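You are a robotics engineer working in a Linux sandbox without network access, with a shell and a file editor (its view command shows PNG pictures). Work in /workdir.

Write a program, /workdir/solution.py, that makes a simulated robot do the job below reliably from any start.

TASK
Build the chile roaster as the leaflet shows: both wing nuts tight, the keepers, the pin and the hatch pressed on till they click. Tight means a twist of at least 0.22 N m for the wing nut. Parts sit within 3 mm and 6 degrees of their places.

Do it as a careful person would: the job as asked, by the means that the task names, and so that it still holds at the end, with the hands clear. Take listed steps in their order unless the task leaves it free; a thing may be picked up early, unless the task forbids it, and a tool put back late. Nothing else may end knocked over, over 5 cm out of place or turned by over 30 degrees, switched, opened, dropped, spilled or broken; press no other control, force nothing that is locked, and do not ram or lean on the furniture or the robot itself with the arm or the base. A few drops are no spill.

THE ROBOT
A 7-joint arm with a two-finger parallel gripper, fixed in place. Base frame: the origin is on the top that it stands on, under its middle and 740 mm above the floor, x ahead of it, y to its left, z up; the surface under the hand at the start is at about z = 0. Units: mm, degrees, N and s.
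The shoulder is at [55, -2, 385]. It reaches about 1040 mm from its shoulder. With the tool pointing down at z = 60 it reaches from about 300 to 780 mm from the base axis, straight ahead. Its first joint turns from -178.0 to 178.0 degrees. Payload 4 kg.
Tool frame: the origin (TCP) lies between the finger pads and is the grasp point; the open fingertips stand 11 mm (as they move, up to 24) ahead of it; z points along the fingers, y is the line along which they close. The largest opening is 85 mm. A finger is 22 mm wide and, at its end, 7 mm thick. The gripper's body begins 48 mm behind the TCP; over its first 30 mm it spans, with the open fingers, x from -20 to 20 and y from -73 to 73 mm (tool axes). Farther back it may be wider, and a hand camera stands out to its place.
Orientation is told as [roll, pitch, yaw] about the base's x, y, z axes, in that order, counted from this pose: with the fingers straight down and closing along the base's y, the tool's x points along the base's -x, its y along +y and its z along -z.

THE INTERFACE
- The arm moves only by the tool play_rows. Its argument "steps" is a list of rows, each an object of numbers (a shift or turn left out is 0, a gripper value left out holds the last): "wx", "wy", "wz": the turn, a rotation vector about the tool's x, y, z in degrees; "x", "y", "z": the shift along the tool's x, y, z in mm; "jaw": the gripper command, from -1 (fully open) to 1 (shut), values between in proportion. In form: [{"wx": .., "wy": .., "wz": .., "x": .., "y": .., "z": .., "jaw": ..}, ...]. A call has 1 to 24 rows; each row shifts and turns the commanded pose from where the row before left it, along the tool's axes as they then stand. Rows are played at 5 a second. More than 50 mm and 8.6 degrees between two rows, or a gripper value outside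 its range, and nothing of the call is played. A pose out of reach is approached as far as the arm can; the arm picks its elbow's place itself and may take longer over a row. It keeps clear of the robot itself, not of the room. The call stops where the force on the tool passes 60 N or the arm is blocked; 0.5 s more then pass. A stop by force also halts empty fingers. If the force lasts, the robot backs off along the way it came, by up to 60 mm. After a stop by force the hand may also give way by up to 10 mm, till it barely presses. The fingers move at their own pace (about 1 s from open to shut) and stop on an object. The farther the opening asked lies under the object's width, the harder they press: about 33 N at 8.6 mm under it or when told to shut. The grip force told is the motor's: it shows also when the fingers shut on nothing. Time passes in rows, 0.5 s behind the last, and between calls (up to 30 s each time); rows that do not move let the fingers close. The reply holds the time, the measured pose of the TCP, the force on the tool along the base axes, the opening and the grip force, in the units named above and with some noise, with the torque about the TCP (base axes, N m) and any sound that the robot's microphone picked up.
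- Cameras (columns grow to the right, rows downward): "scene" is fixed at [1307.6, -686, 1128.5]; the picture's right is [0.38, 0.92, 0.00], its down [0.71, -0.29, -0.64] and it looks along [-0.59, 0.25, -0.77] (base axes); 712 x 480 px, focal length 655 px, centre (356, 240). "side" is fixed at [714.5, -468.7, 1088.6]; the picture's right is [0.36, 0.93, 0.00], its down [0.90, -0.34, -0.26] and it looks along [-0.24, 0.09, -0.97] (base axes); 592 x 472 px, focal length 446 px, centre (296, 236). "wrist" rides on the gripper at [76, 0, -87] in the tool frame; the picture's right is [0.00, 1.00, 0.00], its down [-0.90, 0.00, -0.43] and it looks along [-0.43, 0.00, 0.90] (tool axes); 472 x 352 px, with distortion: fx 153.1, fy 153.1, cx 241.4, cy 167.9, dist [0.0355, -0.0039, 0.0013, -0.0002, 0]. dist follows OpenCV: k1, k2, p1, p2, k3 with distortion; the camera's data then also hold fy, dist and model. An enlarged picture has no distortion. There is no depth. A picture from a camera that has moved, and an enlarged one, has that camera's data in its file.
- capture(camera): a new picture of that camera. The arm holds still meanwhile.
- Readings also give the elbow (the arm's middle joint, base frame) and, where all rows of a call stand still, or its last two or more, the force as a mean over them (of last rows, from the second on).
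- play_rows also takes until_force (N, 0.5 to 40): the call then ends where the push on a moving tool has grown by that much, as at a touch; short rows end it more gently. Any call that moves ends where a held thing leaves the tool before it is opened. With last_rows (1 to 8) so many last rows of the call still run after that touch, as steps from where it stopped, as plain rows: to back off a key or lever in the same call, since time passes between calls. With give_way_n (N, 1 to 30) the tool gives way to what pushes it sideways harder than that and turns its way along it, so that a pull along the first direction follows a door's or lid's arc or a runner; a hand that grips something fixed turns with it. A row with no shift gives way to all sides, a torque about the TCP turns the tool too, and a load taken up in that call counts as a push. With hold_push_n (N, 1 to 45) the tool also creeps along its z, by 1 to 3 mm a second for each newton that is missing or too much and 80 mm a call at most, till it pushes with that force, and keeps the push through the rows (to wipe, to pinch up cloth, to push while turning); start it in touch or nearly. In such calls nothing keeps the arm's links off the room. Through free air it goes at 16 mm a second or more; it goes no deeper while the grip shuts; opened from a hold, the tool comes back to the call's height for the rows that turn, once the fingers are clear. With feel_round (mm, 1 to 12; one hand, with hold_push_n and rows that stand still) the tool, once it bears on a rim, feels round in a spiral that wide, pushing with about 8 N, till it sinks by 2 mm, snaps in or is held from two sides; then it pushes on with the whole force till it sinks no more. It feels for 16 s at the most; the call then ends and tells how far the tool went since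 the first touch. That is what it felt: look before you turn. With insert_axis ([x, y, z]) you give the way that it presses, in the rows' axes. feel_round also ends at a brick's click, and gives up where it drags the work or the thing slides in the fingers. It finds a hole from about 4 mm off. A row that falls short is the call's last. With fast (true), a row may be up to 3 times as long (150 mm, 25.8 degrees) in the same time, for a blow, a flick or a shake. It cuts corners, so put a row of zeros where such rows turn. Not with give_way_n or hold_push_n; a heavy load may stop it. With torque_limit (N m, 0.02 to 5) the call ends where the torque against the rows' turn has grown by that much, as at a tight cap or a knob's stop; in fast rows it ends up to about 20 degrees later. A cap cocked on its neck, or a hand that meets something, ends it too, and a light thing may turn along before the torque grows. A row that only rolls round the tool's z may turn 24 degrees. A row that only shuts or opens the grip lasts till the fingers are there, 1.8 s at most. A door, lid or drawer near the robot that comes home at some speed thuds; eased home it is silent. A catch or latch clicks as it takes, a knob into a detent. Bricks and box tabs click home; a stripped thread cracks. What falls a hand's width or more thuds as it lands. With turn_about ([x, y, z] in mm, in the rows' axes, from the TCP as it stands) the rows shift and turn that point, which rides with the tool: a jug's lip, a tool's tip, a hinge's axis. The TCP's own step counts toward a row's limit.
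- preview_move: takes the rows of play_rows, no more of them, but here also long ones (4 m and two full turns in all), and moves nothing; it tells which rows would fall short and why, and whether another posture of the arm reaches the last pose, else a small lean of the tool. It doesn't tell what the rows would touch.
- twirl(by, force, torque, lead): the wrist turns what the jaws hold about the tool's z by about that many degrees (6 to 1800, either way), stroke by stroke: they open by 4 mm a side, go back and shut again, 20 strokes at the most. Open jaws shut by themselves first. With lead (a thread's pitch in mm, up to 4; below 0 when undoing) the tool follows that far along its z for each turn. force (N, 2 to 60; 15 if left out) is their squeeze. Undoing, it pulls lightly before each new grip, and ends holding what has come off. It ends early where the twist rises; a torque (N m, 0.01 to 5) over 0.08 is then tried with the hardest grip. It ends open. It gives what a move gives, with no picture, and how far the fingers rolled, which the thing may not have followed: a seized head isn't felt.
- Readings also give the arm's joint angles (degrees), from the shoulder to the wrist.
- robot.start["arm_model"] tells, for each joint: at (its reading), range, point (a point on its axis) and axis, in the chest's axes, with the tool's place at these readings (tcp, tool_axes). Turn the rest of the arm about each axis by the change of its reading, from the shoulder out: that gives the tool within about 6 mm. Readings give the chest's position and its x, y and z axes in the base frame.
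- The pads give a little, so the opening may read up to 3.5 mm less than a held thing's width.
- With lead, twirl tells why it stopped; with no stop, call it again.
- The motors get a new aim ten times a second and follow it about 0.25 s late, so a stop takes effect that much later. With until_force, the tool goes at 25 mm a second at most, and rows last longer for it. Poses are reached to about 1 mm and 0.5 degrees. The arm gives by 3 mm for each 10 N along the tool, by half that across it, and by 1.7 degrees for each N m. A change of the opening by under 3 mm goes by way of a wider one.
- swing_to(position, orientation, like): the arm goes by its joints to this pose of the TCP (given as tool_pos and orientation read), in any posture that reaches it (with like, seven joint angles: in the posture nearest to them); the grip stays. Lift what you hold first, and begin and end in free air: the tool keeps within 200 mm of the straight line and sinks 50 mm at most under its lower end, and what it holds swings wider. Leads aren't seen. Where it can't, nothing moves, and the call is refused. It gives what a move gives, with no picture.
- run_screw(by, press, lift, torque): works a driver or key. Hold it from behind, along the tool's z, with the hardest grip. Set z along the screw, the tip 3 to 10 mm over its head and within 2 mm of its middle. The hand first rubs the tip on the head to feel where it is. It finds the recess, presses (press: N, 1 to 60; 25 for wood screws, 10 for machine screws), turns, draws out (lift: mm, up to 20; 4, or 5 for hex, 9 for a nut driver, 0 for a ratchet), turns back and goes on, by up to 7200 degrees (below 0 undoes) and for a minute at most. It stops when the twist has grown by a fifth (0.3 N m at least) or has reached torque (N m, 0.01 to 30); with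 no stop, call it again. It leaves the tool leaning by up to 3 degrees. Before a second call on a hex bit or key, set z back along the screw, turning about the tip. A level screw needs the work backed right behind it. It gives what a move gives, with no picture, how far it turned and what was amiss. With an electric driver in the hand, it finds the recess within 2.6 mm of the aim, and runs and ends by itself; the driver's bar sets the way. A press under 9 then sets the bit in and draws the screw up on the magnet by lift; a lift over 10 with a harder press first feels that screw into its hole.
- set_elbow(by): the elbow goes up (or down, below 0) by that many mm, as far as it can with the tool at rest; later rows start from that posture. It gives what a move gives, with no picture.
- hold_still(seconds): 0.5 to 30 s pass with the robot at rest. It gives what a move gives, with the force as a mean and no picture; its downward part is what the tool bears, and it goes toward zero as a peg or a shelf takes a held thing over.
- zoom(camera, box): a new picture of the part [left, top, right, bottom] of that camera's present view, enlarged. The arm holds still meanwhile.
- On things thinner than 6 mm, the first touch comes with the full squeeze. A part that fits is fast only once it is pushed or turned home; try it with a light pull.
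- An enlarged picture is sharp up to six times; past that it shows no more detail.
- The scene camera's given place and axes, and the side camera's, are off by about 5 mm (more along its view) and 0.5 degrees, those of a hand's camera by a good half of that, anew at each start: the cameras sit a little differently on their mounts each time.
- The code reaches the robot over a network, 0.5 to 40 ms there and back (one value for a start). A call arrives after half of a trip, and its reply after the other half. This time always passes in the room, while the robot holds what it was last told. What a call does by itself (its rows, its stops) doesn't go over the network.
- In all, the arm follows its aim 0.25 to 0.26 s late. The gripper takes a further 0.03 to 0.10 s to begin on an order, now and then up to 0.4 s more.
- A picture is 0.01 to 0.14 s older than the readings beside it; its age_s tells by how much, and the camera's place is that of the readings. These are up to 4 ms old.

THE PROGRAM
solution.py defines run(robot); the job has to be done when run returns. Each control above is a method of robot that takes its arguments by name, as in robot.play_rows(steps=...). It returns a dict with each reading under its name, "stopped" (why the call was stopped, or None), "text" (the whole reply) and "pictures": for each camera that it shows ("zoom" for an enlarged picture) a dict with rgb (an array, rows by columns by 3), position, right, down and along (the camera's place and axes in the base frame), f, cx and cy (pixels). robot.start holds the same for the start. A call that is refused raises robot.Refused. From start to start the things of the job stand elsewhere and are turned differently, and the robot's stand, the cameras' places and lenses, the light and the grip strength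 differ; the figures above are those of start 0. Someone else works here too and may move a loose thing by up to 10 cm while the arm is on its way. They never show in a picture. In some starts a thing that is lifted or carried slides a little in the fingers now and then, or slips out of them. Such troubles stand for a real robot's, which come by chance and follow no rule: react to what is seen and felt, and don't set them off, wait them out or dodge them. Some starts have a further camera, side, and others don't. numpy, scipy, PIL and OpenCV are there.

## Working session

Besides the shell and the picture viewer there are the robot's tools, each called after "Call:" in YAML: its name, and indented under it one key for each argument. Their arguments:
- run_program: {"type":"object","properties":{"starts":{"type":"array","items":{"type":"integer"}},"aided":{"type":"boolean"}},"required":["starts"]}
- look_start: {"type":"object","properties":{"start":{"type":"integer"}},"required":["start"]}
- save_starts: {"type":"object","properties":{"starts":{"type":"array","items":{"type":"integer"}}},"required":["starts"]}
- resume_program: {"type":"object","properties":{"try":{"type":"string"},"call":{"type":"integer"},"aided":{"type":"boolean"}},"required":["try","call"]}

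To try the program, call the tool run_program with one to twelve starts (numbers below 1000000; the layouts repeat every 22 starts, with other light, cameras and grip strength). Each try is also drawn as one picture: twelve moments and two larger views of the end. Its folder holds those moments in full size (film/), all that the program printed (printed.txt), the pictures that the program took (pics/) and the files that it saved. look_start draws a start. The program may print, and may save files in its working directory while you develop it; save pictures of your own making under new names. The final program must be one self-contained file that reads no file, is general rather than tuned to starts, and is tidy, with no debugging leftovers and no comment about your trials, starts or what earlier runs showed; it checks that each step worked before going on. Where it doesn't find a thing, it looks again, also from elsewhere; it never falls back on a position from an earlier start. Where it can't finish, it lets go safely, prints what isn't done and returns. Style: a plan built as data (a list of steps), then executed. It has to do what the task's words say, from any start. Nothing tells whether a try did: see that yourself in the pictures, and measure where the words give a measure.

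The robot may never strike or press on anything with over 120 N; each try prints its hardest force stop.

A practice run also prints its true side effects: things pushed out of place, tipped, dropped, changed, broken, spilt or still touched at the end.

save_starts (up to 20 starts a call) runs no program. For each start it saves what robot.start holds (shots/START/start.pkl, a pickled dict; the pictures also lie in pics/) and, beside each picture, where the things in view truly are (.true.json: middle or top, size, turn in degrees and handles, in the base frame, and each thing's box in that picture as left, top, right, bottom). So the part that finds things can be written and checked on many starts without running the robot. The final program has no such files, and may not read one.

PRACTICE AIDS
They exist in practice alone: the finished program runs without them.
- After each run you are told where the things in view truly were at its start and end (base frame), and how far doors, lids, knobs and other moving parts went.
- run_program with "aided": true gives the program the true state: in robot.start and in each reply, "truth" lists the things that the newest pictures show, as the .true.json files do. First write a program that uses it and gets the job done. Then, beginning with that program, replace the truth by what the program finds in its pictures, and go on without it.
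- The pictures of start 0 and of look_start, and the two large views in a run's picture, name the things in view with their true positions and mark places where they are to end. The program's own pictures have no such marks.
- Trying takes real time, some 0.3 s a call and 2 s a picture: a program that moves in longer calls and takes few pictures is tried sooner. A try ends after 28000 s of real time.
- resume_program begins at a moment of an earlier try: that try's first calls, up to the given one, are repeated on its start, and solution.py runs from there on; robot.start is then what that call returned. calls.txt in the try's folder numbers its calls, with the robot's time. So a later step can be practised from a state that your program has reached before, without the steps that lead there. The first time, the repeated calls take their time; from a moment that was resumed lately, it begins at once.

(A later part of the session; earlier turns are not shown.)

```bash
cd /workdir; cat src/g_survey.py; cat dev/hooks.py; cat dev/lg.sh; ls runs | tail -30
```

```text
# ----------------------------------------------------------------------------
# Taking stock of the table: at the start, and whenever something is amiss.
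# ----------------------------------------------------------------------------

STOCK = ["base", "leaflet", "drum", "holder", "upright", "upright", "spreader", "hatch", "crank", "keeper", "keeper", "pin", "nut", "nut"]
MAYBE, LIKELY, SURE = 0.3, 0.45, 0.62
LOOKOUTS = [[(-320, 0), (0, 0), (320, 0)], [(470, 60), (160, -130), (-160, -130), (-470, 60)], [(-300, 130), (0, 130), (300, 130)]]


class Survey:
    def __init__(self, eyes):
        self.eyes, self.cell, self.arm = eyes, eyes.cell, eyes.arm

    def missing(self):
        return [kind for i, kind in enumerate(STOCK) if STOCK[:i].count(kind) >= len(self.cell.every(kind))]

    def spot(self, kind, clues, scenery):
        """How sure it is that the clues show a thing of this kind, and its pose."""
        cell, poses, rng = self.cell, None, np.random.default_rng(0)
        around = cell.one("base").pose if cell.every("base") else shift(450, 0, 0) @ turn(Z, 90)
        if kind == "leaflet":
            sides = around @ moves(rng.choice([0, 180], (8000, 1)) * Z, 0)
            poses = sides @ moves(rng.uniform(-35, 35, (8000, 1)) * Z, rng.uniform((-220, 110, 0), (220, 420, 0), (8000, 3)))
        bounds = (750, 480) if kind == "base" else (640, 520 if kind == "leaflet" else 400)

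        def allowed(points):
            if cell.table is not None:
                return cell.inside(points) > -130
            return (np.abs(apply(inverse(around), points)[:, :2]) < bounds).all(1)

        score, pose = locate(kind, clues, scenery, allowed, poses)
        note("spot", kind, score, pose is not None and apply(pose, SHAPES[kind].middle), pose is not None and pose[2, :3])
        return score, pose

    def look_closer(self, thing, score):
        """Finds a doubtful thing anew in close pictures; returns how sure it is then."""
        if not any(self.eyes.go_and_see(thing, distance, ALL_CLEAR) for distance in (270, 330, 400)):
            return score
        scenery = self.cell.scenery(thing)
        clues = [Clues(view, scenery, 0.7) for view in self.eyes.close_ups(thing, 85)]
        near, pose = locate(thing.kind, clues, scenery, lambda points: norm(points - thing.middle) < 30 + thing.shape.radius / 2)
        note("closer", thing.kind, near, pose is not None and apply(pose, thing.shape.middle), pose is not None and pose[2, :3])
        if near > LIKELY:
            thing.pose = pose
        return (score + 2 * near) / 3

    def add(self, kind, clues, doubtful=False):
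        """Adds a thing of this kind that the clues show plainly or, if doubtful, that a closer look bears out."""
        cell, masks, found = self.cell, [clue.free.copy() for clue in clues], False
        for _ in range(3 if doubtful else 1):
            score, pose = self.spot(kind, clues, cell.scenery())
            if score < MAYBE:
                break
            thing = Thing(kind, pose, cell.one("stand") if kind == "base" else None)
            cell.things.append(thing)
            if doubtful:
                with contextlib.suppress(Setback):
                    found = self.look_closer(thing, score) > LIKELY
            else:
                found = score > (LIKELY if kind in ("base", "leaflet") else SURE) and thing.lies_flat
            if found:
                break
            cell.things.remove(thing)
            for clue in clues:
                clue.hide(thing.shape, pose, wholly=True)
        for clue, mask in zip(clues, masks):
            clue.free = mask
            if found:
                clue.hide(thing.shape, thing.pose)
        return found

    def first_look(self):
        """Finds the base and the leaflet well enough for the arm to move; returns the fixed cameras' views."""
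        cell, arm = self.cell, self.arm
        for height in (350, 450, 550):
            arm.move(placed(arm.pose, (*arm.pose[:2, 3], max(arm.pose[2, 3], height))), rest=2)
            views = [self.eyes.panorama(name) for name in self.eyes.fixed]
            for view in views if height == 350 else [*views, self.eyes.panorama("wrist")]:
                clues = [Clues(view, cell.scenery())]
                if all(self.add(kind, clues) for kind in self.missing() if kind in ("base", "leaflet")):
                    return views
        raise Setback(f"the {self.missing()[0]} isn't found")

    def calibrate(self):
        """Corrects the hand's camera, and places the base, by views of it from several sides."""
        eyes, base, views = self.eyes, self.cell.one("base"), []
        for spin in np.array([110, 0, -110]) * (1 if self.arm.joints[6] < 0 else -1):
            if any(eyes.go_and_see(base, distance, ALL_CLEAR, [spin * share]) for share in (1, 0.7) for distance in (290, 360)):
                views.append(eyes.zoom("wrist", base.corners, 25))
        body = Body(base.shape, base.pose, (0.02, 0.02, 3, 15, 15, 0.05))
        fit([body], views, self.cell.scenery(base), reach=30)
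        fit([body], views, self.cell.scenery(base), [eyes.cameras["wrist"]], 10)
        trace("calibrate", [body], views, [base.pose])
        if len(views) < 2 or body.support < SEEN:
            raise Setback("the hand's camera doesn't see the base")
        base.pose = body.pose

    def align(self, views, kinds, reach):
        """Corrects the fixed cameras by the things of these kinds."""
        things = [thing for kind in kinds for thing in self.cell.every(kind) if thing.lies_flat]
        bodies = [Body(thing.shape, thing.pose, (0.01,) * 6 if thing.host else (0.02, 0.02, 2, 4, 4, 0.05)) for thing in things]
        fit(bodies, views, self.cell.scenery(*things), [self.eyes.cameras[name] for name in self.eyes.fixed], reach)
        trace("align", bodies, views, [thing.pose for thing in things])
        for thing, body in zip(things, bodies):
            thing.pose = body.pose

    def look_down_on(self, places, distance=420):
        """The hand's views of these places on the table."""
        patches = [Thing("spreader", placed(self.cell.one("base").pose, (*place[:2], 125))) for place in places]
        return [self.eyes.panorama("wrist") for patch in patches if self.eyes.go_and_see(patch, distance - 125, ALL_CLEAR + 30)]

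    def tour(self, lookouts):
        places = apply(self.cell.one("base").pose, prism(lookouts, 2, [0]))
        return self.look_down_on(min(places, places[::-1], key=lambda order: norm(order[0] - self.arm.pose[:3, 3])))

    def search(self, views, kinds=STOCK, rounds=(False, True)):
        clues = [Clues(view, self.cell.scenery()) for view in views] if self.missing() else []
        for doubtful in rounds:
            for kind in self.missing():
                if kind in kinds:
                    self.add(kind, clues, doubtful)

    def search_on(self):
        """Looks again from other places for as long as something is missing."""
        for lookouts in LOOKOUTS[::-1]:
            if self.missing():
                self.search(self.tour(lookouts) + [self.eyes.panorama(name) for name in self.eyes.fixed])

    def begin(self):
        cell = self.cell
        cell.things = cell.every("stand")
        views = self.first_look()
        self.calibrate()
        self.align(views, ["base"], 30)
        views += self.tour(LOOKOUTS[0])
        base, leaflet = cell.one("base"), cell.one("leaflet")
        score, pose = self.spot("leaflet", [Clues(view, cell.scenery(leaflet)) for view in views], cell.scenery(leaflet))
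        leaflet.pose = pose if score > LIKELY else leaflet.pose
        if leaflet.pose[:3, 0] @ base.pose[:3, 0] < 0:
            base.pose = base.pose @ turn(Z, 180)
        large = ["base", "drum", "holder", "upright", "spreader", "hatch"]
        self.search(views, large, [False])
        self.align(views, large, 6)
        self.search(views)
        self.search_on()
        cell.note_table()
        keep_views(views)

    def recheck(self, place):
        """Checks the build and the loose things against new views round this place, and finds what has moved."""
        cell, eyes, base = self.cell, self.eyes, self.cell.one("base")
        views = self.look_down_on([place], 330) + [eyes.panorama(name) for name in eyes.fixed]
        if not eyes.refit_build(views):
            loose = cell.scenery(*(thing for thing in cell.things if thing.host))
            score, pose = self.spot("base", [Clues(view, loose) for view in views], loose)
            if score > MAYBE:
                cell.move(base, pose if pose[:3, 0] @ base.pose[:3, 0] > 0 else pose @ turn(Z, 180))
                eyes.refit_build(views)
        for thing in [thing for thing in cell.things if thing.kind not in ("stand", "base", "leaflet") and thing.lies_flat]:
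            body = eyes.refit(thing, views, (0.01,) * 6, reach=2)
            if body.samples > 40 and body.support < SEEN:
                cell.things.remove(thing)
        self.search(views)
        self.search_on()
import json,re
_N=[0]; _F=[None]; LOG=[sys.stdout]
def note(*a):
    f=_F[0]; t=f.arm.reply['time'] if f else 0
    if t>LIMIT[0] and LOG[0] is not sys.stdout: LIMIT[0]=1e9; raise SystemExit('time')
    def r(x):
        if isinstance(x,(float,np.floating)): return f'{x:.2f}'.rstrip('0').rstrip('.')
        if isinstance(x,np.ndarray): return '['+' '.join(r(float(v)) for v in x.ravel())+']'
        if isinstance(x,(tuple,list)): return '('+' '.join(r(v) for v in x)+')'
        return str(x)[:110]
    print(f'{t:.0f}',*[r(x) for x in a],flush=True,file=LOG[0])
def trace(tag,bodies,views,before,n=""):
    _N[0]+=1
    if _F[0] is None: return
    for b,p in list(zip(bodies,before))[:1]:
        note(f'fit{_N[0]}',tag,'d',b.axes.T@(apply(b.pose,b.shape.middle)-apply(p,b.shape.middle)),'r',b.axes.T@rotvec(b.pose@inverse(p)),'sup',b.support,b.samples,n if n!=1 else '')
    ims=[overlay(v,[p for b in bodies for p in b.parts]) for v in views]
    if ims: mont(ims,f'fit{_N[0]:03d}.jpg',len(ims),(472,352),False)
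KIND={'roaster base':'base','roaster upright':'upright','flame spreader':'spreader','mesh drum':'drum','crank':'crank','wing nut':'nut','axle keeper':'keeper','drum hatch':'hatch','linch pin':'pin','crank holder':'holder','chile roaster leaflet':'leaflet'}
def true_things(T):
    out=[]
    for t in T:
        k=KIND[t['name']]; c=np.array(t['centre'],float); R=turn(Z,t['yaw']); sh=SHAPES[k]
        if k=='leaflet': P=placed(R,(c[0],c[1],0))@shift(0,-96,0)
        elif k=='pin' and t['tilt']>170: P=placed(R@turn(X,180),(c[0],c[1],37.2))
        elif k=='pin' and t['tilt']>20: P=shift(c)@R@turn(X,t['tilt'])@shift(0,0,-18.6)
        elif k=='crank' and t['tilt']>20: P=shift(c)@R@turn(X,t['tilt'])@shift(-sh.middle)
        elif k=='crank': P=shift(c)@R@shift(-sh.middle)
        else: P=placed(R,(c[0],c[1],0))@shift(-sh.middle[0],0,-sh.low[2] if k!='base' else 0)
        out.append(Thing(k,P))
    return out
def seed(f,robot):
    """things from the saved truth of the layout whose base is nearest"""
    from truth import truth
    tp=np.array(robot.start['tool_pos'])
    s=min(range(20),key=lambda s:norm(np.array(pickle.load(open(f'/workdir/shots/{s}/start.pkl','rb'))['tool_pos'])-tp))
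    T=truth(s)
    if not any('leaflet' in t['name'] for t in T): T+= [LEAF[s]] if s in LEAF else []
    f.cell.things+=true_things(T); f.layout=s
    b=f.cell.one('base'); b.host=f.cell.one("stand")
    if f.cell.every('leaflet') and f.cell.one('leaflet').pose[:3,0]@b.pose[:3,0]<0: b.pose=b.pose@turn(Z,180)
    f.parts['base']=b; f.cell.table=ConvexHull(np.vstack([t.middle[:2] for t in f.cell.things])).equations
    note('layout',s,sorted(t.kind for t in f.cell.things))
LEAF={}; LIMIT=[2500]; VARIANT=[0,0]
def save(f,tag):
    c=f.cell; ix=lambda t:None if t is None or t not in c.things else c.things.index(t)
    if c.held or not f.parts: return
    pickle.dump(dict(things=[(t.kind,t.pose,ix(t.host)) for t in c.things],fix={k:x.fix for k,x in f.eyes.cameras.items()},start=f.first,aim=f.arm.aim,tag=tag,
        pos=f.arm.reply['tool_pos'],table=c.table,sounds=f.arm.sounds,parts={k:ix(t) for k,t in f.parts.items()}),open(f"ck_{f.arm.reply['time']:.1f}.pkl",'wb'))
    note('CHECKPOINT',tag,f.arm.reply['time'],'cpu',round(time.process_time()),'rss',resource.getrusage(resource.RUSAGE_SELF).ru_maxrss//1024)
def restore(f,d):
    T=f.cell.things=[Thing(k,p) for k,p,_ in d['things']]
    for t,(_,_,h) in zip(T,d['things']): t.host=None if h is None else T[h]
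    for k,x in d['fix'].items(): f.eyes.cameras[k].fix=x
    f.parts={k:None if i is None else T[i] for k,i in d['parts'].items()}; f.cell.table=d['table']; f.first=d['start']; f.tag=d['tag']; f.arm.sounds=list(d.get('sounds',[]))
def begin(robot):
    st=robot.start; LOG[0]=open('log.txt','w')
    if st['time']==0:
        f=Fitter(robot); _F[0]=f; f.first=st; f.tag=None; return f
    c=[pickle.load(open(p,'rb')) for p in sorted(glob.glob(f"/workdir/runs/*/ck_*.pkl")) if abs(float(p.split('ck_')[1][:-4])-st['time'])<8]
    d=min(c[::-1],key=lambda d:round(norm(np.array(d['pos'])-st['tool_pos'])))
    robot.start=d['start']; f=Fitter(robot); _F[0]=f; f.arm.take(st,d['aim']); restore(f,d)
    note('RESUMED',d['tag']); return f
DBG=[]
def keep_views(views):
    mont([overlay(v,_F[0].cell.scenery()[1:]) for v in views],'survey.jpg',2,(1000,700),False)
    names={id(c):n for n,c in _F[0].eyes.cameras.items()}
    pickle.dump([dict(name=names[id(v.camera)],rgb=cv2.imencode('.png',v.rgb)[1],given=v.given,f=v.f,centre=v.centre,fix=v.camera.fix,blockers=[p for s,p in v.blockers]) for v in views],open('views.pkl','wb'))

import traceback
def note_trace(e):
    if not isinstance(e,Setback): traceback.print_exc(file=LOG[0]); print('BUG',repr(e)[:200])
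#!/bin/bash
# lg.sh run from to [pattern]
awk -v a=$2 -v b=$3 '$1>=a && $1<=b' runs/$1/log.txt | grep -v " build \| align \| calibrate \| hover " | grep -v "d \[-\?0 -\?0 -\?0\] r" | sed 's/the force on the tool changed b.*/F/; s/stopped in row//; s/; the commanded.*//' | grep "${4:-.}" | cut -c1-140
041_start119
041_start123
041_start124
041_start125
041_start126
041_start127
042_start102
042_start104
042_start105
042_start110
042_start111
042_start92
042_start94
042_start98
043_start132
043_start133
043_start134
043_start136
043_start142
043_start146
043_start147
043_start149
044_start135
044_start137
044_start139
044_start141
044_start143
044_start145
044_start148
044_start168
```

```bash
cd /workdir; for r in runs/04*_start* runs/03[89]_start*; do awk -v r=$r '/SETBACK/ && /slipped|fingers missed|seen well in/ {print r, $0; n=3; next} n>0 && / spot | closer / {print "     ", $0; n--} /CHECKPOINT/ {n=0}' $r/log.txt 2>/dev/null | cut -c1-130 | head -8; done | head -150; grep -h CHECKPOINT runs/044_start137/log.txt | tail -3
```

```text
runs/041_start114 182 SETBACK left wing nut the fingers missed the nut
      190 spot nut 0.6 [638.42 90.26 11.01] [0 0 1]
      190 spot nut 0.6 [638.42 90.26 11.01] [0 0 1]
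      204 closer nut 0.62 [638.5 90.25 11.01] [0 0 1]
runs/041_start126 297 SETBACK left wing nut the fingers missed the nut
      306 spot nut 0.67 [685.1 454.84 11] [0 -0 1]
runs/042_start104 778 SETBACK right wing nut the fingers missed the nut
      786 spot nut 0.66 [662.63 528.45 11] [-0 0 1]
runs/042_start92 599 SETBACK right wing nut the fingers missed the nut
      608 spot nut 0.61 [583.79 73.07 11] [-0 0 1]
      608 spot nut 0.61 [583.79 73.07 11] [-0 0 1]
      621 closer nut 0.64 [583.78 73.36 11.01] [0 0 1]
runs/042_start98 184 SETBACK left wing nut the nut slipped out
runs/043_start133 161 SETBACK left wing nut the fingers missed the nut
      169 spot nut 0.57 [341.17 554.23 10.96] [0 0 1]
      169 spot nut 0.57 [341.17 554.23 10.96] [0 0 1]
      181 closer nut 0.64 [341.55 554.11 10.96] [-0 0 1]
runs/043_start133 1283 SETBACK flame spreader the fingers missed the spreader
      1292 spot spreader 0.79 [785.87 450.72 7.97] [0 0 1]
runs/043_start136 1326 SETBACK drum the fingers missed the drum
      1333 spot drum 0.62 [284.05 96.45 45.69] [0 -0.86 0.5]
runs/043_start142 780 SETBACK right wing nut the fingers missed the nut
      788 spot nut 0.47 [311.08 241.75 10.99] [-0 -0 1]
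      788 spot nut 0.47 [311.08 241.75 10.99] [-0 -0 1]
      800 closer nut 0.66 [310.04 242.62 10.99] [0 0 1]
runs/043_start146 168 SETBACK left wing nut the fingers missed the nut
      176 spot nut 0.57 [504.73 489.61 11] [0 -0 1]
      176 spot nut 0.57 [504.73 489.61 11] [0 -0 1]
      188 closer nut 0.67 [504.72 490.32 11.01] [0 0 1]
runs/044_start135 1046 SETBACK right wing nut the fingers missed the nut
      1054 spot nut 0.68 [559.51 188.25 7.28] [-0.31 -0.95 -0.02]
runs/044_start135 1078 SETBACK right wing nut the fingers missed the nut
      1086 spot nut 0.72 [550.55 176.38 7.27] [-0.31 -0.95 -0.02]
runs/044_start135 1121 SETBACK right wing nut the fingers missed the nut
      1129 spot nut 0.6 [538.38 166.29 7.28] [0.31 -0.95 -0.02]
      1129 spot nut 0.6 [538.38 166.29 7.28] [0.31 -0.95 -0.02]
      1142 closer nut 0.71 [538.36 165.97 7.3] [0.31 -0.95 -0.02]
runs/044_start137 162 SETBACK left wing nut the fingers missed the nut
      169 spot nut 0.58 [260.17 266.4 10.99] [0 -0 1]
      169 spot nut 0.58 [260.17 266.4 10.99] [0 -0 1]
      182 closer nut 0.65 [259.87 266.71 10.99] [0 0 1]
runs/044_start139 738 SETBACK right wing nut the fingers missed the nut
      745 spot nut 0.53 [428.32 -83.07 10.99] [0 -0 1]
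      745 spot nut 0.53 [428.32 -83.07 10.99] [0 -0 1]
      758 closer nut 0.69 [428.81 -82.66 11.03] [-0 0 1]
runs/044_start141 1693 SETBACK linch pin the pin isn't seen well in the fingers
      1716 spot pin 0.33 [56.29 452.72 13.56] [-0.89 -0.39 0.22]
      1716 spot pin 0.33 [56.29 452.72 13.56] [-0.89 -0.39 0.22]
      1729 closer pin 0.33 [55.34 450.39 6.83] [-1 0 0]
runs/044_start143 687 SETBACK right wing nut the fingers missed the nut
      695 spot nut 0.55 [53.54 491.69 11] [-0 0 1]
      695 spot nut 0.55 [53.54 491.69 11] [-0 0 1]
      707 closer nut 0.66 [53.47 491.62 11] [-0 0 1]
runs/044_start143 720 SETBACK right wing nut the fingers missed the nut
      729 spot nut 0.41 [52.98 492.16 10.99] [-0 0 1]
      729 spot nut 0.41 [52.98 492.16 10.99] [-0 0 1]
      740 closer nut 0.64 [52.24 493.46 10.99] [-0 0 1]
runs/044_start145 1084 SETBACK flame spreader the fingers missed the spreader
      1093 spot spreader 0.83 [752.47 -175.07 7.98] [0 0 1]
runs/044_start148 1002 SETBACK right wing nut the fingers missed the nut
      1010 spot nut 0.6 [661.25 530.86 10.99] [0 0 1]
      1010 spot nut 0.6 [661.25 530.86 10.99] [0 0 1]
      1022 closer nut 0.68 [661.26 530.87 10.99] [-0 -0 1]
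runs/044_start168 612 SETBACK right wing nut the fingers missed the nut
      620 spot nut 0.57 [443.07 532.04 11] [0 -0 1]
      620 spot nut 0.57 [443.07 532.04 11] [0 -0 1]
      633 closer nut 0.65 [443.62 532.35 11.02] [0 0 1]
runs/044_start168 1168 SETBACK flame spreader the fingers missed the spreader
      1176 spot spreader 0.8 [829.85 354.34 7.99] [0 0 1]
runs/038_start90 549 SETBACK linch pin the pin slipped out
      565 spot pin 0.56 [261.59 472.13 18.6] [-0 0 -1]
      565 spot pin 0.56 [261.59 472.13 18.6] [-0 0 -1]
      578 closer pin 0.69 [261.94 472.12 18.63] [0 0 -1]
runs/038_start90 671 SETBACK linch pin the pin slipped out
      687 spot pin 0.57 [261.62 472.12 18.6] [-0 0 -1]
      687 spot pin 0.57 [261.62 472.12 18.6] [-0 0 -1]
      700 closer pin 0.67 [261.72 472.12 18.61] [0 0 -1]
runs/038_start93 195 SETBACK right wing nut the fingers missed the nut
      203 spot nut 0.52 [271.07 248.65 11.29] [0.03 0.02 1]
      203 spot nut 0.52 [271.07 248.65 11.29] [0.03 0.02 1]
      216 closer nut 0.68 [270.77 248.37 11] [0 0 1]
1469 CHECKPOINT turning the hatch uppermost 1468.7 cpu 179 rss 283
1471 CHECKPOINT making sure of the clicks once more 1471 cpu 180 rss 283
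1471 CHECKPOINT leaving the holder where it stood 1471 cpu 180 rss 283
```

```bash
cd /workdir; for r in runs/04*_start*; do echo "$r $(grep SETBACK $r/log.txt | grep -v 'fingers missed' | cut -d' ' -f1,3- | cut -c1-75 | head -4 | tr '\n' '|')"; done | cut -c1-300; grep -h " spot " runs/04*_start*/log.txt | awk '$1>150 && $4>0.45' | sed 's/.*spot \([a-z]*\) .*\] \[/\1 [/' | sed 's/-0 /0 /g; s/-0\]/0]/' | sort | uniq -c | sort -k2,2 -k1,1nr | awk '{print}' | head -50
```

```text
runs/040_start90 
runs/041_start114 
runs/041_start116 108 left upright a swing was stopped (the held thing left the tool; the com|191 right upright the upright isn't where it was|401 tightening the left wing nut there is no free way for the arm|538 tightening the left wing nut there is no free way for the arm|
runs/041_start119 134 right upright a swing was stopped (the held thing left the tool; the co|1125 flame spreader a swing was stopped (the held thing left the tool; the |1225 left keeper there is no free way for the arm|1281 left keeper a move was stopped (stopped in row 5: the held thing left |
runs/041_start123 
runs/041_start124 589 right wing nut the nut isn't seen at its place|676 right wing nut no nut is found|768 right wing nut no nut is found|852 right wing nut no nut is found|
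runs/041_start125 569 tightening the left wing nut there is no free way for the arm|
runs/041_start126 167 left wing nut a swing was stopped (the held thing left the tool; the co|421 tightening the left wing nut there is no free way for the arm|760 tightening the left wing nut there is no free way for the arm|780 tightening the left wing nut there is no free way for the arm|
runs/041_start127 539 tightening the left wing nut there is no free way for the arm|1479 hatch the hatch isn't seen at its place|1493 hatch no grip leads the hatch to its place|1500 hatch no grip leads the hatch to its place|
runs/042_start102 129 right upright a swing was stopped (the held thing left the tool; the co|399 tightening the left wing nut there is no free way for the arm|1067 tightening the right wing nut the nut isn't seen on its stud|1165 right wing nut no nut is found|
runs/042_start104 
runs/042_start105 
runs/042_start110 1304 right keeper no grip leads the keeper to its place|1334 right keeper no grip leads the keeper to its place|1632 linch pin no grip leads the pin to its place|
runs/042_start111 984 flame spreader no grip leads the spreader to its place|1015 flame spreader no grip leads the spreader to its place|1048 flame spreader no grip leads the spreader to its place|1080 flame spreader no grip leads the spreader to its place|
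runs/042_start92 1529 hatch the hatch doesn't sit right|
runs/042_start94 
runs/042_start98 184 left wing nut the nut slipped out|196 left wing nut no grip leads the nut to its place|213 left wing nut no grip leads the nut to its place|228 left wing nut no grip leads the nut to its place|
runs/043_start132 1375 right keeper no grip leads the keeper to its place|
runs/043_start133 
runs/043_start134 1421 linch pin the pin isn't where it was|
runs/043_start136 1271 drum a move was stopped (stopped in row 5: the held thing left the too|1652 crank the crank has slid too far in the fingers|
runs/043_start142 321 tightening the left wing nut there is no free way for the arm|1369 flame spreader there is no free way for the arm|1369 flame spreader there is no free way for the arm|1369 flame spreader there is no free way for the arm|
runs/043_start146 358 tightening the left wing nut there is no free way for the arm|1108 flame spreader there is no free way for the arm|1108 flame spreader there is no free way for the arm|1108 flame spreader there is no free way for the arm|
runs/043_start147 
runs/043_start149 
runs/044_start135 772 right wing nut a move was stopped (stopped in row 9: the held thing lef|868 right wing nut the nut isn't where it was|955 right wing nut the nut isn't where it was|
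runs/044_start137 
runs/044_start139 
runs/044_start141 1403 drum the drum isn't where it was|1670 linch pin the pin doesn't sit right|1693 linch pin the pin isn't seen well in the fingers|1710 linch pin the pin isn't where it was|
runs/044_start143 
runs/044_start145 1174 drum the drum doesn't sit right|1230 drum the drum doesn't sit right|1663 crank no grip leads the crank to its place|1969 crank no grip leads the crank to its place|
runs/044_start148 1902 hatch the hatch isn't where it was|
runs/044_start168 1211 flame spreader no grip leads the spreader to its place|
      1 base [0 0 1]
      3 crank [0.98 0 0.21]
      2 crank [0 -1 0.04]
      2 drum [0 0 1]
      1 drum [0 -0.86 0.5]
      1 drum [0 -0.87 0.5]
      3 hatch [0 0 1]
      2 keeper [0 0 1]
     28 nut [0 0 1]
      5 nut [0.31 -0.95 -0.02]
      3 nut [-0.31 -0.95 -0.02]
      2 nut [-0.12 -0.99 -0.01]
      2 nut [-0.13 -0.99 -0.02]
      2 nut [-0.22 -0.98 0.03]
      2 nut [-0.3 -0.94 0.13]
      2 nut [-0.31 -0.94 0.13]
      2 nut [0.01 -1 -0.02]
      4 pin [-1 0 0]
      1 pin [0.06 0.41 0.91]
     12 spreader [0 0 1]
      1 upright [1 0 0]
```

```bash
cd /workdir; dev/lg.sh 044_start135 760 1130 | grep -v "  way" | head -70
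```

```text
769 fit75 nut d [0.14 -0.23 -0.53] r [-0.28 1.84 -0.62] sup 0.98 150 
772 SETBACK right wing nut a move was stopped ( 9: the held thing left the tool
774 fit77 nut d [-1.18 2.99 -0.53] r [2.49 0.72 26.42] sup 0.45 183 18
778 fit78 nut d [-6.79 13.32 -10.08] r [-31.01 110.72 109.45] sup 0.93 655 3
787 spot spreader 0.82 [648.4 332.33 8.07] [-0 0 1]
787 CHECKPOINT right wing nut 786.9 cpu 139 rss 324
787 rescue nut 33.32 2.38 15
807 fit88 nut d [-0.42 -0.55 -0.36] r [0.21 -0.84 0.28] sup 0.97 350 
812 gripped 34.2 33.32 [0.67 -1.06 -0.13] [0.14 0.18 0.1]
829 pushed 2.5 (-1.24 [0.08 0.47 0]) [0.6 0.5 0] 34.2  F
833 fit89 nut d [2.29 0.36 -0.01] r [-0.01 0 -0.82] sup 0.86 175 
833 rescue nut 36.32 1.72 0
852 fit90 nut d [0.62 0.16 0] r [0 0.01 -5.37] sup 0.86 159 
857 gripped 36 36.32 [-0.5 -0.45 -0.19] [-0.01 0.07 0.41]
863 pushed 2.5 (-0.51 [0.65 0.54 0]) [0.5 -0.4 0.4] 24.8  F
868 fit91 nut d [-0.58 -1.76 -0] r [0 -0 0] sup 0 158 
868 fit92 nut d [1.25 -2.62 -0.01] r [0.07 -0.01 0.31] sup 0.01 498 
868 SETBACK right wing nut the nut isn't where it was
876 spot nut 0.69 [531.02 140.61 7.28] [0.31 -0.95 -0.02]
876 CHECKPOINT right wing nut 875.7 cpu 160 rss 332
876 rescue nut 32.98 2.03 15
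892 fit102 nut d [-0.12 0.38 -0.01] r [-0.01 0 0.87] sup 0.95 151 
897 gripped 33.2 32.98 [-0.17 0.99 -1.81] [0.1 0.06 -0.05]
919 pushed 2.5 (0.1 [0.51 0.83 0]) [-0.3 0.4 0.9] 33  F
923 fit103 nut d [0.49 -0.61 -0.01] r [0 -0 -0.58] sup 0.97 151 
923 rescue nut 32.44 2.19 0
940 fit104 nut d [0.59 0.27 0] r [-0.01 0.03 -1.28] sup 0.91 162 
945 gripped 31.5 32.44 [0.7 -0.47 0.43] [-0.18 -0.19 0.23]
951 pushed 2.5 (0.18 [1.17 0.87 0]) [0.3 -0.1 -1] 21.7 None
955 fit105 nut d [0.9 1.64 0] r [-0 -0 -4.94] sup 0.33 160 
955 fit106 nut d [0.72 0.89 0.08] r [-0.08 -0.54 -2.08] sup 0.27 441 
955 SETBACK right wing nut the nut isn't where it was
964 spot nut 0.61 [548.33 182.11 7.26] [0.31 -0.95 -0.02]
964 spot nut 0.61 [548.33 182.11 7.26] [0.31 -0.95 -0.02]
975 closer nut 0.65 [548.33 182.44 7.29] [0.31 -0.95 -0.02]
975 CHECKPOINT right wing nut 975 cpu 181 rss 332
975 rescue nut 32.51 2.19 0
984 fit116 nut d [0.52 -0.07 0] r [0.02 0.01 -0.12] sup 0.91 163 
990 gripped 32.2 32.51 [0.31 0.04 -1.94] [-0.08 -0.19 0.32]
997 pushed 2.5 (0.13 [-0.43 0.55 0]) [0.2 0.6 0] 32.2  F
1000 fit117 nut d [0.28 -0.17 0] r [-0.01 0.03 -0.21] sup 0.86 163 
1000 rescue nut 32.41 2.25 0
1016 fit118 nut d [-0.74 0.06 -0.02] r [0.01 -0 1.86] sup 0.89 169 
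1021 gripped 33.1 32.41 [-0.09 0.41 -0.13] [-0.31 -0.2 0.35]
1027 pushed 2.5 (0.09 [0.69 0.5 0]) [-0.6 0.1 -0.1] 33.1  F
1031 fit119 nut d [-0 -0.19 -0.02] r [0.01 -0 0.5] sup 0.87 169 
1031 rescue nut 32.49 2.15 0
1037 fit120 nut d [0.2 -0.19 -0.02] r [0.01 0 -0.03] sup 0.94 163 
1042 gripped 10.3 32.49 [0.87 0.62 0.07] [-0.02 -0.21 0.4]
1046 SETBACK right wing nut the fingers missed the nut
1054 spot nut 0.68 [559.51 188.25 7.28] [-0.31 -0.95 -0.02]
1054 CHECKPOINT right wing nut 1053.7 cpu 202 rss 332
1054 rescue nut 32.92 1.94 0
1070 fit130 nut d [-0.94 0.74 -0.01] r [-0 0.01 -1.61] sup 0.94 161 
1075 gripped 12.6 32.92 [0.75 -0.26 -0.3] [0.16 -0.06 0.19]
1078 SETBACK right wing nut the fingers missed the nut
1086 spot nut 0.72 [550.55 176.38 7.27] [-0.31 -0.95 -0.02]
1086 CHECKPOINT right wing nut 1086 cpu 215 rss 332
1086 rescue nut 32.67 1.88 0
1112 fit140 nut d [-0.67 -0.31 -0] r [0.02 -0.02 -1.54] sup 0.93 162 
1118 gripped 10.7 32.67 [0.01 -0.37 0.32] [0.02 0.22 0.3]
1121 SETBACK right wing nut the fingers missed the nut
1129 spot nut 0.6 [538.38 166.29 7.28] [0.31 -0.95 -0.02]
1129 spot nut 0.6 [538.38 166.29 7.28] [0.31 -0.95 -0.02]
```

```bash
cd /workdir; dev/lg.sh 044_start141 1560 1715 | grep -v "  way\|  load" | head -60; echo; grep -h " true \| lean " runs/04[34]_start*/log.txt | grep -v route | cut -c1-110 | head -60
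```

```text
1560 gripped 21.8 22.2 [0.82 0.03 -0.55] [0.09 0.3 0.32]
1578 fit165 crank d [0.39 0.42 -1.47] r [-0.98 0.02 -0.7] sup 0.85 163 14
1583 over (37.81 [-0.16 0.12 0.54])
1586 pushed 2.5 (33.12 [-0.07 0.05 -0.57]) [0.7 1.2 -0.8] 21.8 F
1588 pushed 2.5 (31.91 [-0.4 0.32 -0.44]) [0.5 -0.4 0.1] 21.8 F
1590 pushed 2.5 (32.19 [0.5 -0.39 -0.23]) [0.2 -0.4 -0.3] 21.8 F
1598 pushed 2.5 (0.49 [-0.53 0.41 1.48]) [-0.4 0.2 -0.9] 21.8 None
1600 slid (0.78 [-0.48 0.37 1.38])
1606 fit167 drum d [-1.41 0.31 0.04] r [-13.45 0 -0.03] sup 0.92 901 5
1612 fit169 crank d [-1.15 -1.07 -0.04] r [3.72 -2.61 0.31] sup 0.91 199 
1612 sits 1.33 4.54 ()
1612 CHECKPOINT setting the crank true 1612.1 cpu 210 rss 322
1614 fit171 drum d [-0.04 0.09 0.05] r [0.14 0.01 -0.02] sup 0.89 914 
1614 fit172 crank d [1.7 0.24 -1.94] r [-1.07 3.93 0.14] sup 0.97 60 
1614 true [3.41 0.65 -0.27] [-1.07 3.93 0.14] 1.05 0.97 60
1614 CHECKPOINT linch pin 1614.1 cpu 212 rss 322
1617 fit174 drum d [0.05 -0.19 0.06] r [-0.05 0.01 0.01] sup 0.9 982 
1617 route pin 6.22 lean 15.03 14.21 14 22 True
1629 fit175 pin d [-1.42 0.82 -0.01] r [-0.01 -0.03 0.04] sup 0.95 80 
1634 gripped 14 14 [-0.28 0.49 -0.27] [0.07 0.04 0.29]
1648 fit177 pin d [1.57 -0.6 -0.54] r [1.54 0.69 0.3] sup 0.95 211 
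1652 over (18.51 [-0.21 -0.32 -0])
1654 pushed 4 (6.92 [0.49 0.16 0.01]) [-0.6 1 0.5] 14 F
1662 HEARD heard: snap
1662 felt (-0.26 [3.73 -0.88 0.06]) [-1.55 -1.37 7.03]  5: it sank and bears again, or is held from two sides
1664 HEARD heard: pop
1667 fit179 drum d [0.02 -0.19 0.05] r [-0.55 0.01 0.11] sup 0.94 978 
1670 fit181 pin d [0.65 -0.87 1.98] r [-1.54 0.15 0.26] sup 0.97 159 
1670 sits 2.12 1.54 (snap pop)
1670 SETBACK linch pin the pin doesn't sit right
1674 CHECKPOINT linch pin 1674.1 cpu 226 rss 322
1679 fit186 drum d [-0.03 -0.23 0.06] r [-0.14 -0 0.07] sup 0.91 992 
1679 route pin 1.19 lean 1.74 0.32 14 22 True
1685 fit187 pin d [-0.43 0.74 0.09] r [-0.88 -0.21 0.38] sup 0.82 120 
1690 gripped 13.6 14 [0.41 0.32 0.7] [-0.22 0.28 -0.03]
1693 fit189 pin d [-12.63 -0.22 -0.34] r [0.46 -56.12 0.18] sup 0.78 65 14
1693 SETBACK linch pin the pin isn't seen well in the fingers
1706 pushed 2.5 (29.72 [-0.5 0.56 0]) [-0.1 0.7 -0.6] 13.6 F
1710 fit190 pin d [4.28 -4.22 0] r [0 0 0.66] sup 0.32 50 
1710 fit191 pin d [2.46 -2.6 0.42] r [2.01 1.02 0.11] sup 0.32 161 
1710 SETBACK linch pin the pin isn't where it was

1508 CHECKPOINT setting the crank true 1508.4 cpu 190 rss 352
1511 true [0.03 0.47 -0.43] [-0.42 4.08 -0.35] -1.17 0.85 296
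1696 lean -4.77
1712 lean -11.3
1730 lean -1.99
1579 CHECKPOINT setting the crank true 1578.9 cpu 202 rss 338
1581 true [-1.38 0.43 -0.01] [-0.2 5.04 -0.3] 4.21 0.89 241
1671 lean 4.21
1686 lean 1.21
1398 CHECKPOINT setting the crank true 1398.2 cpu 153 rss 303
1400 true [-0.44 0.57 -0.29] [0.36 4.85 0.26] -1.9 0.96 108
1655 lean -4.84
1670 lean 0.25
1766 CHECKPOINT setting the crank true 1766.3 cpu 254 rss 356
1768 true [-0.7 -0.48 -0.06] [-0.07 3.75 0.68] 0.34 0.92 240
1859 lean 8.32
1877 lean 6.24
1897 lean 1.25
1479 CHECKPOINT setting the crank true 1478.9 cpu 192 rss 339
1481 true [-0.24 0.08 -0.51] [-0.03 4.4 -1.64] 0.95 0.94 226
1588 lean 0.07
1592 CHECKPOINT setting the crank true 1591.6 cpu 198 rss 389
1593 true [-0.88 -0 -0] [-0.36 4.13 1.18] 0.37 0.97 214
1686 lean -0.65
1373 CHECKPOINT setting the crank true 1373 cpu 162 rss 283
1375 true [0.24 0.42 -0.3] [0.9 4.69 -0.74] 3.32 0.96 114
1471 lean 0.61
1478 CHECKPOINT setting the crank true 1478.4 cpu 201 rss 406
1480 true [0.4 0.81 -0.38] [0.19 4.74 -0.8] 0.53 0.95 133
1580 lean 1.84
1612 CHECKPOINT setting the crank true 1612.1 cpu 210 rss 322
1614 true [3.41 0.65 -0.27] [-1.07 3.93 0.14] 1.05 0.97 60
1873 CHECKPOINT setting the crank true 1872.6 cpu 287 rss 334
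1875 true [-0.3 -0.22 -0.12] [0.37 4.79 0.67] 11.9 0.93 149
1899 true [0.29 -0.14 -0.26] [0.55 4.71 -0.38] 0.23 0.96 202
2033 lean 0.43
1843 CHECKPOINT setting the crank true 1842.8 cpu 197 rss 319
1845 true [0.83 -0.18 -0.01] [-0.42 5.04 1] 0.92 0.83 287
1968 lean 4.03
1984 lean 4.29
2001 lean 3.65
1498 CHECKPOINT setting the crank true 1498.4 cpu 213 rss 351
1501 true [0.94 0.04 -0.14] [0.29 3.71 -0.54] -1.67 0.95 103
1592 lean -3.09
1610 lean 1.7
```

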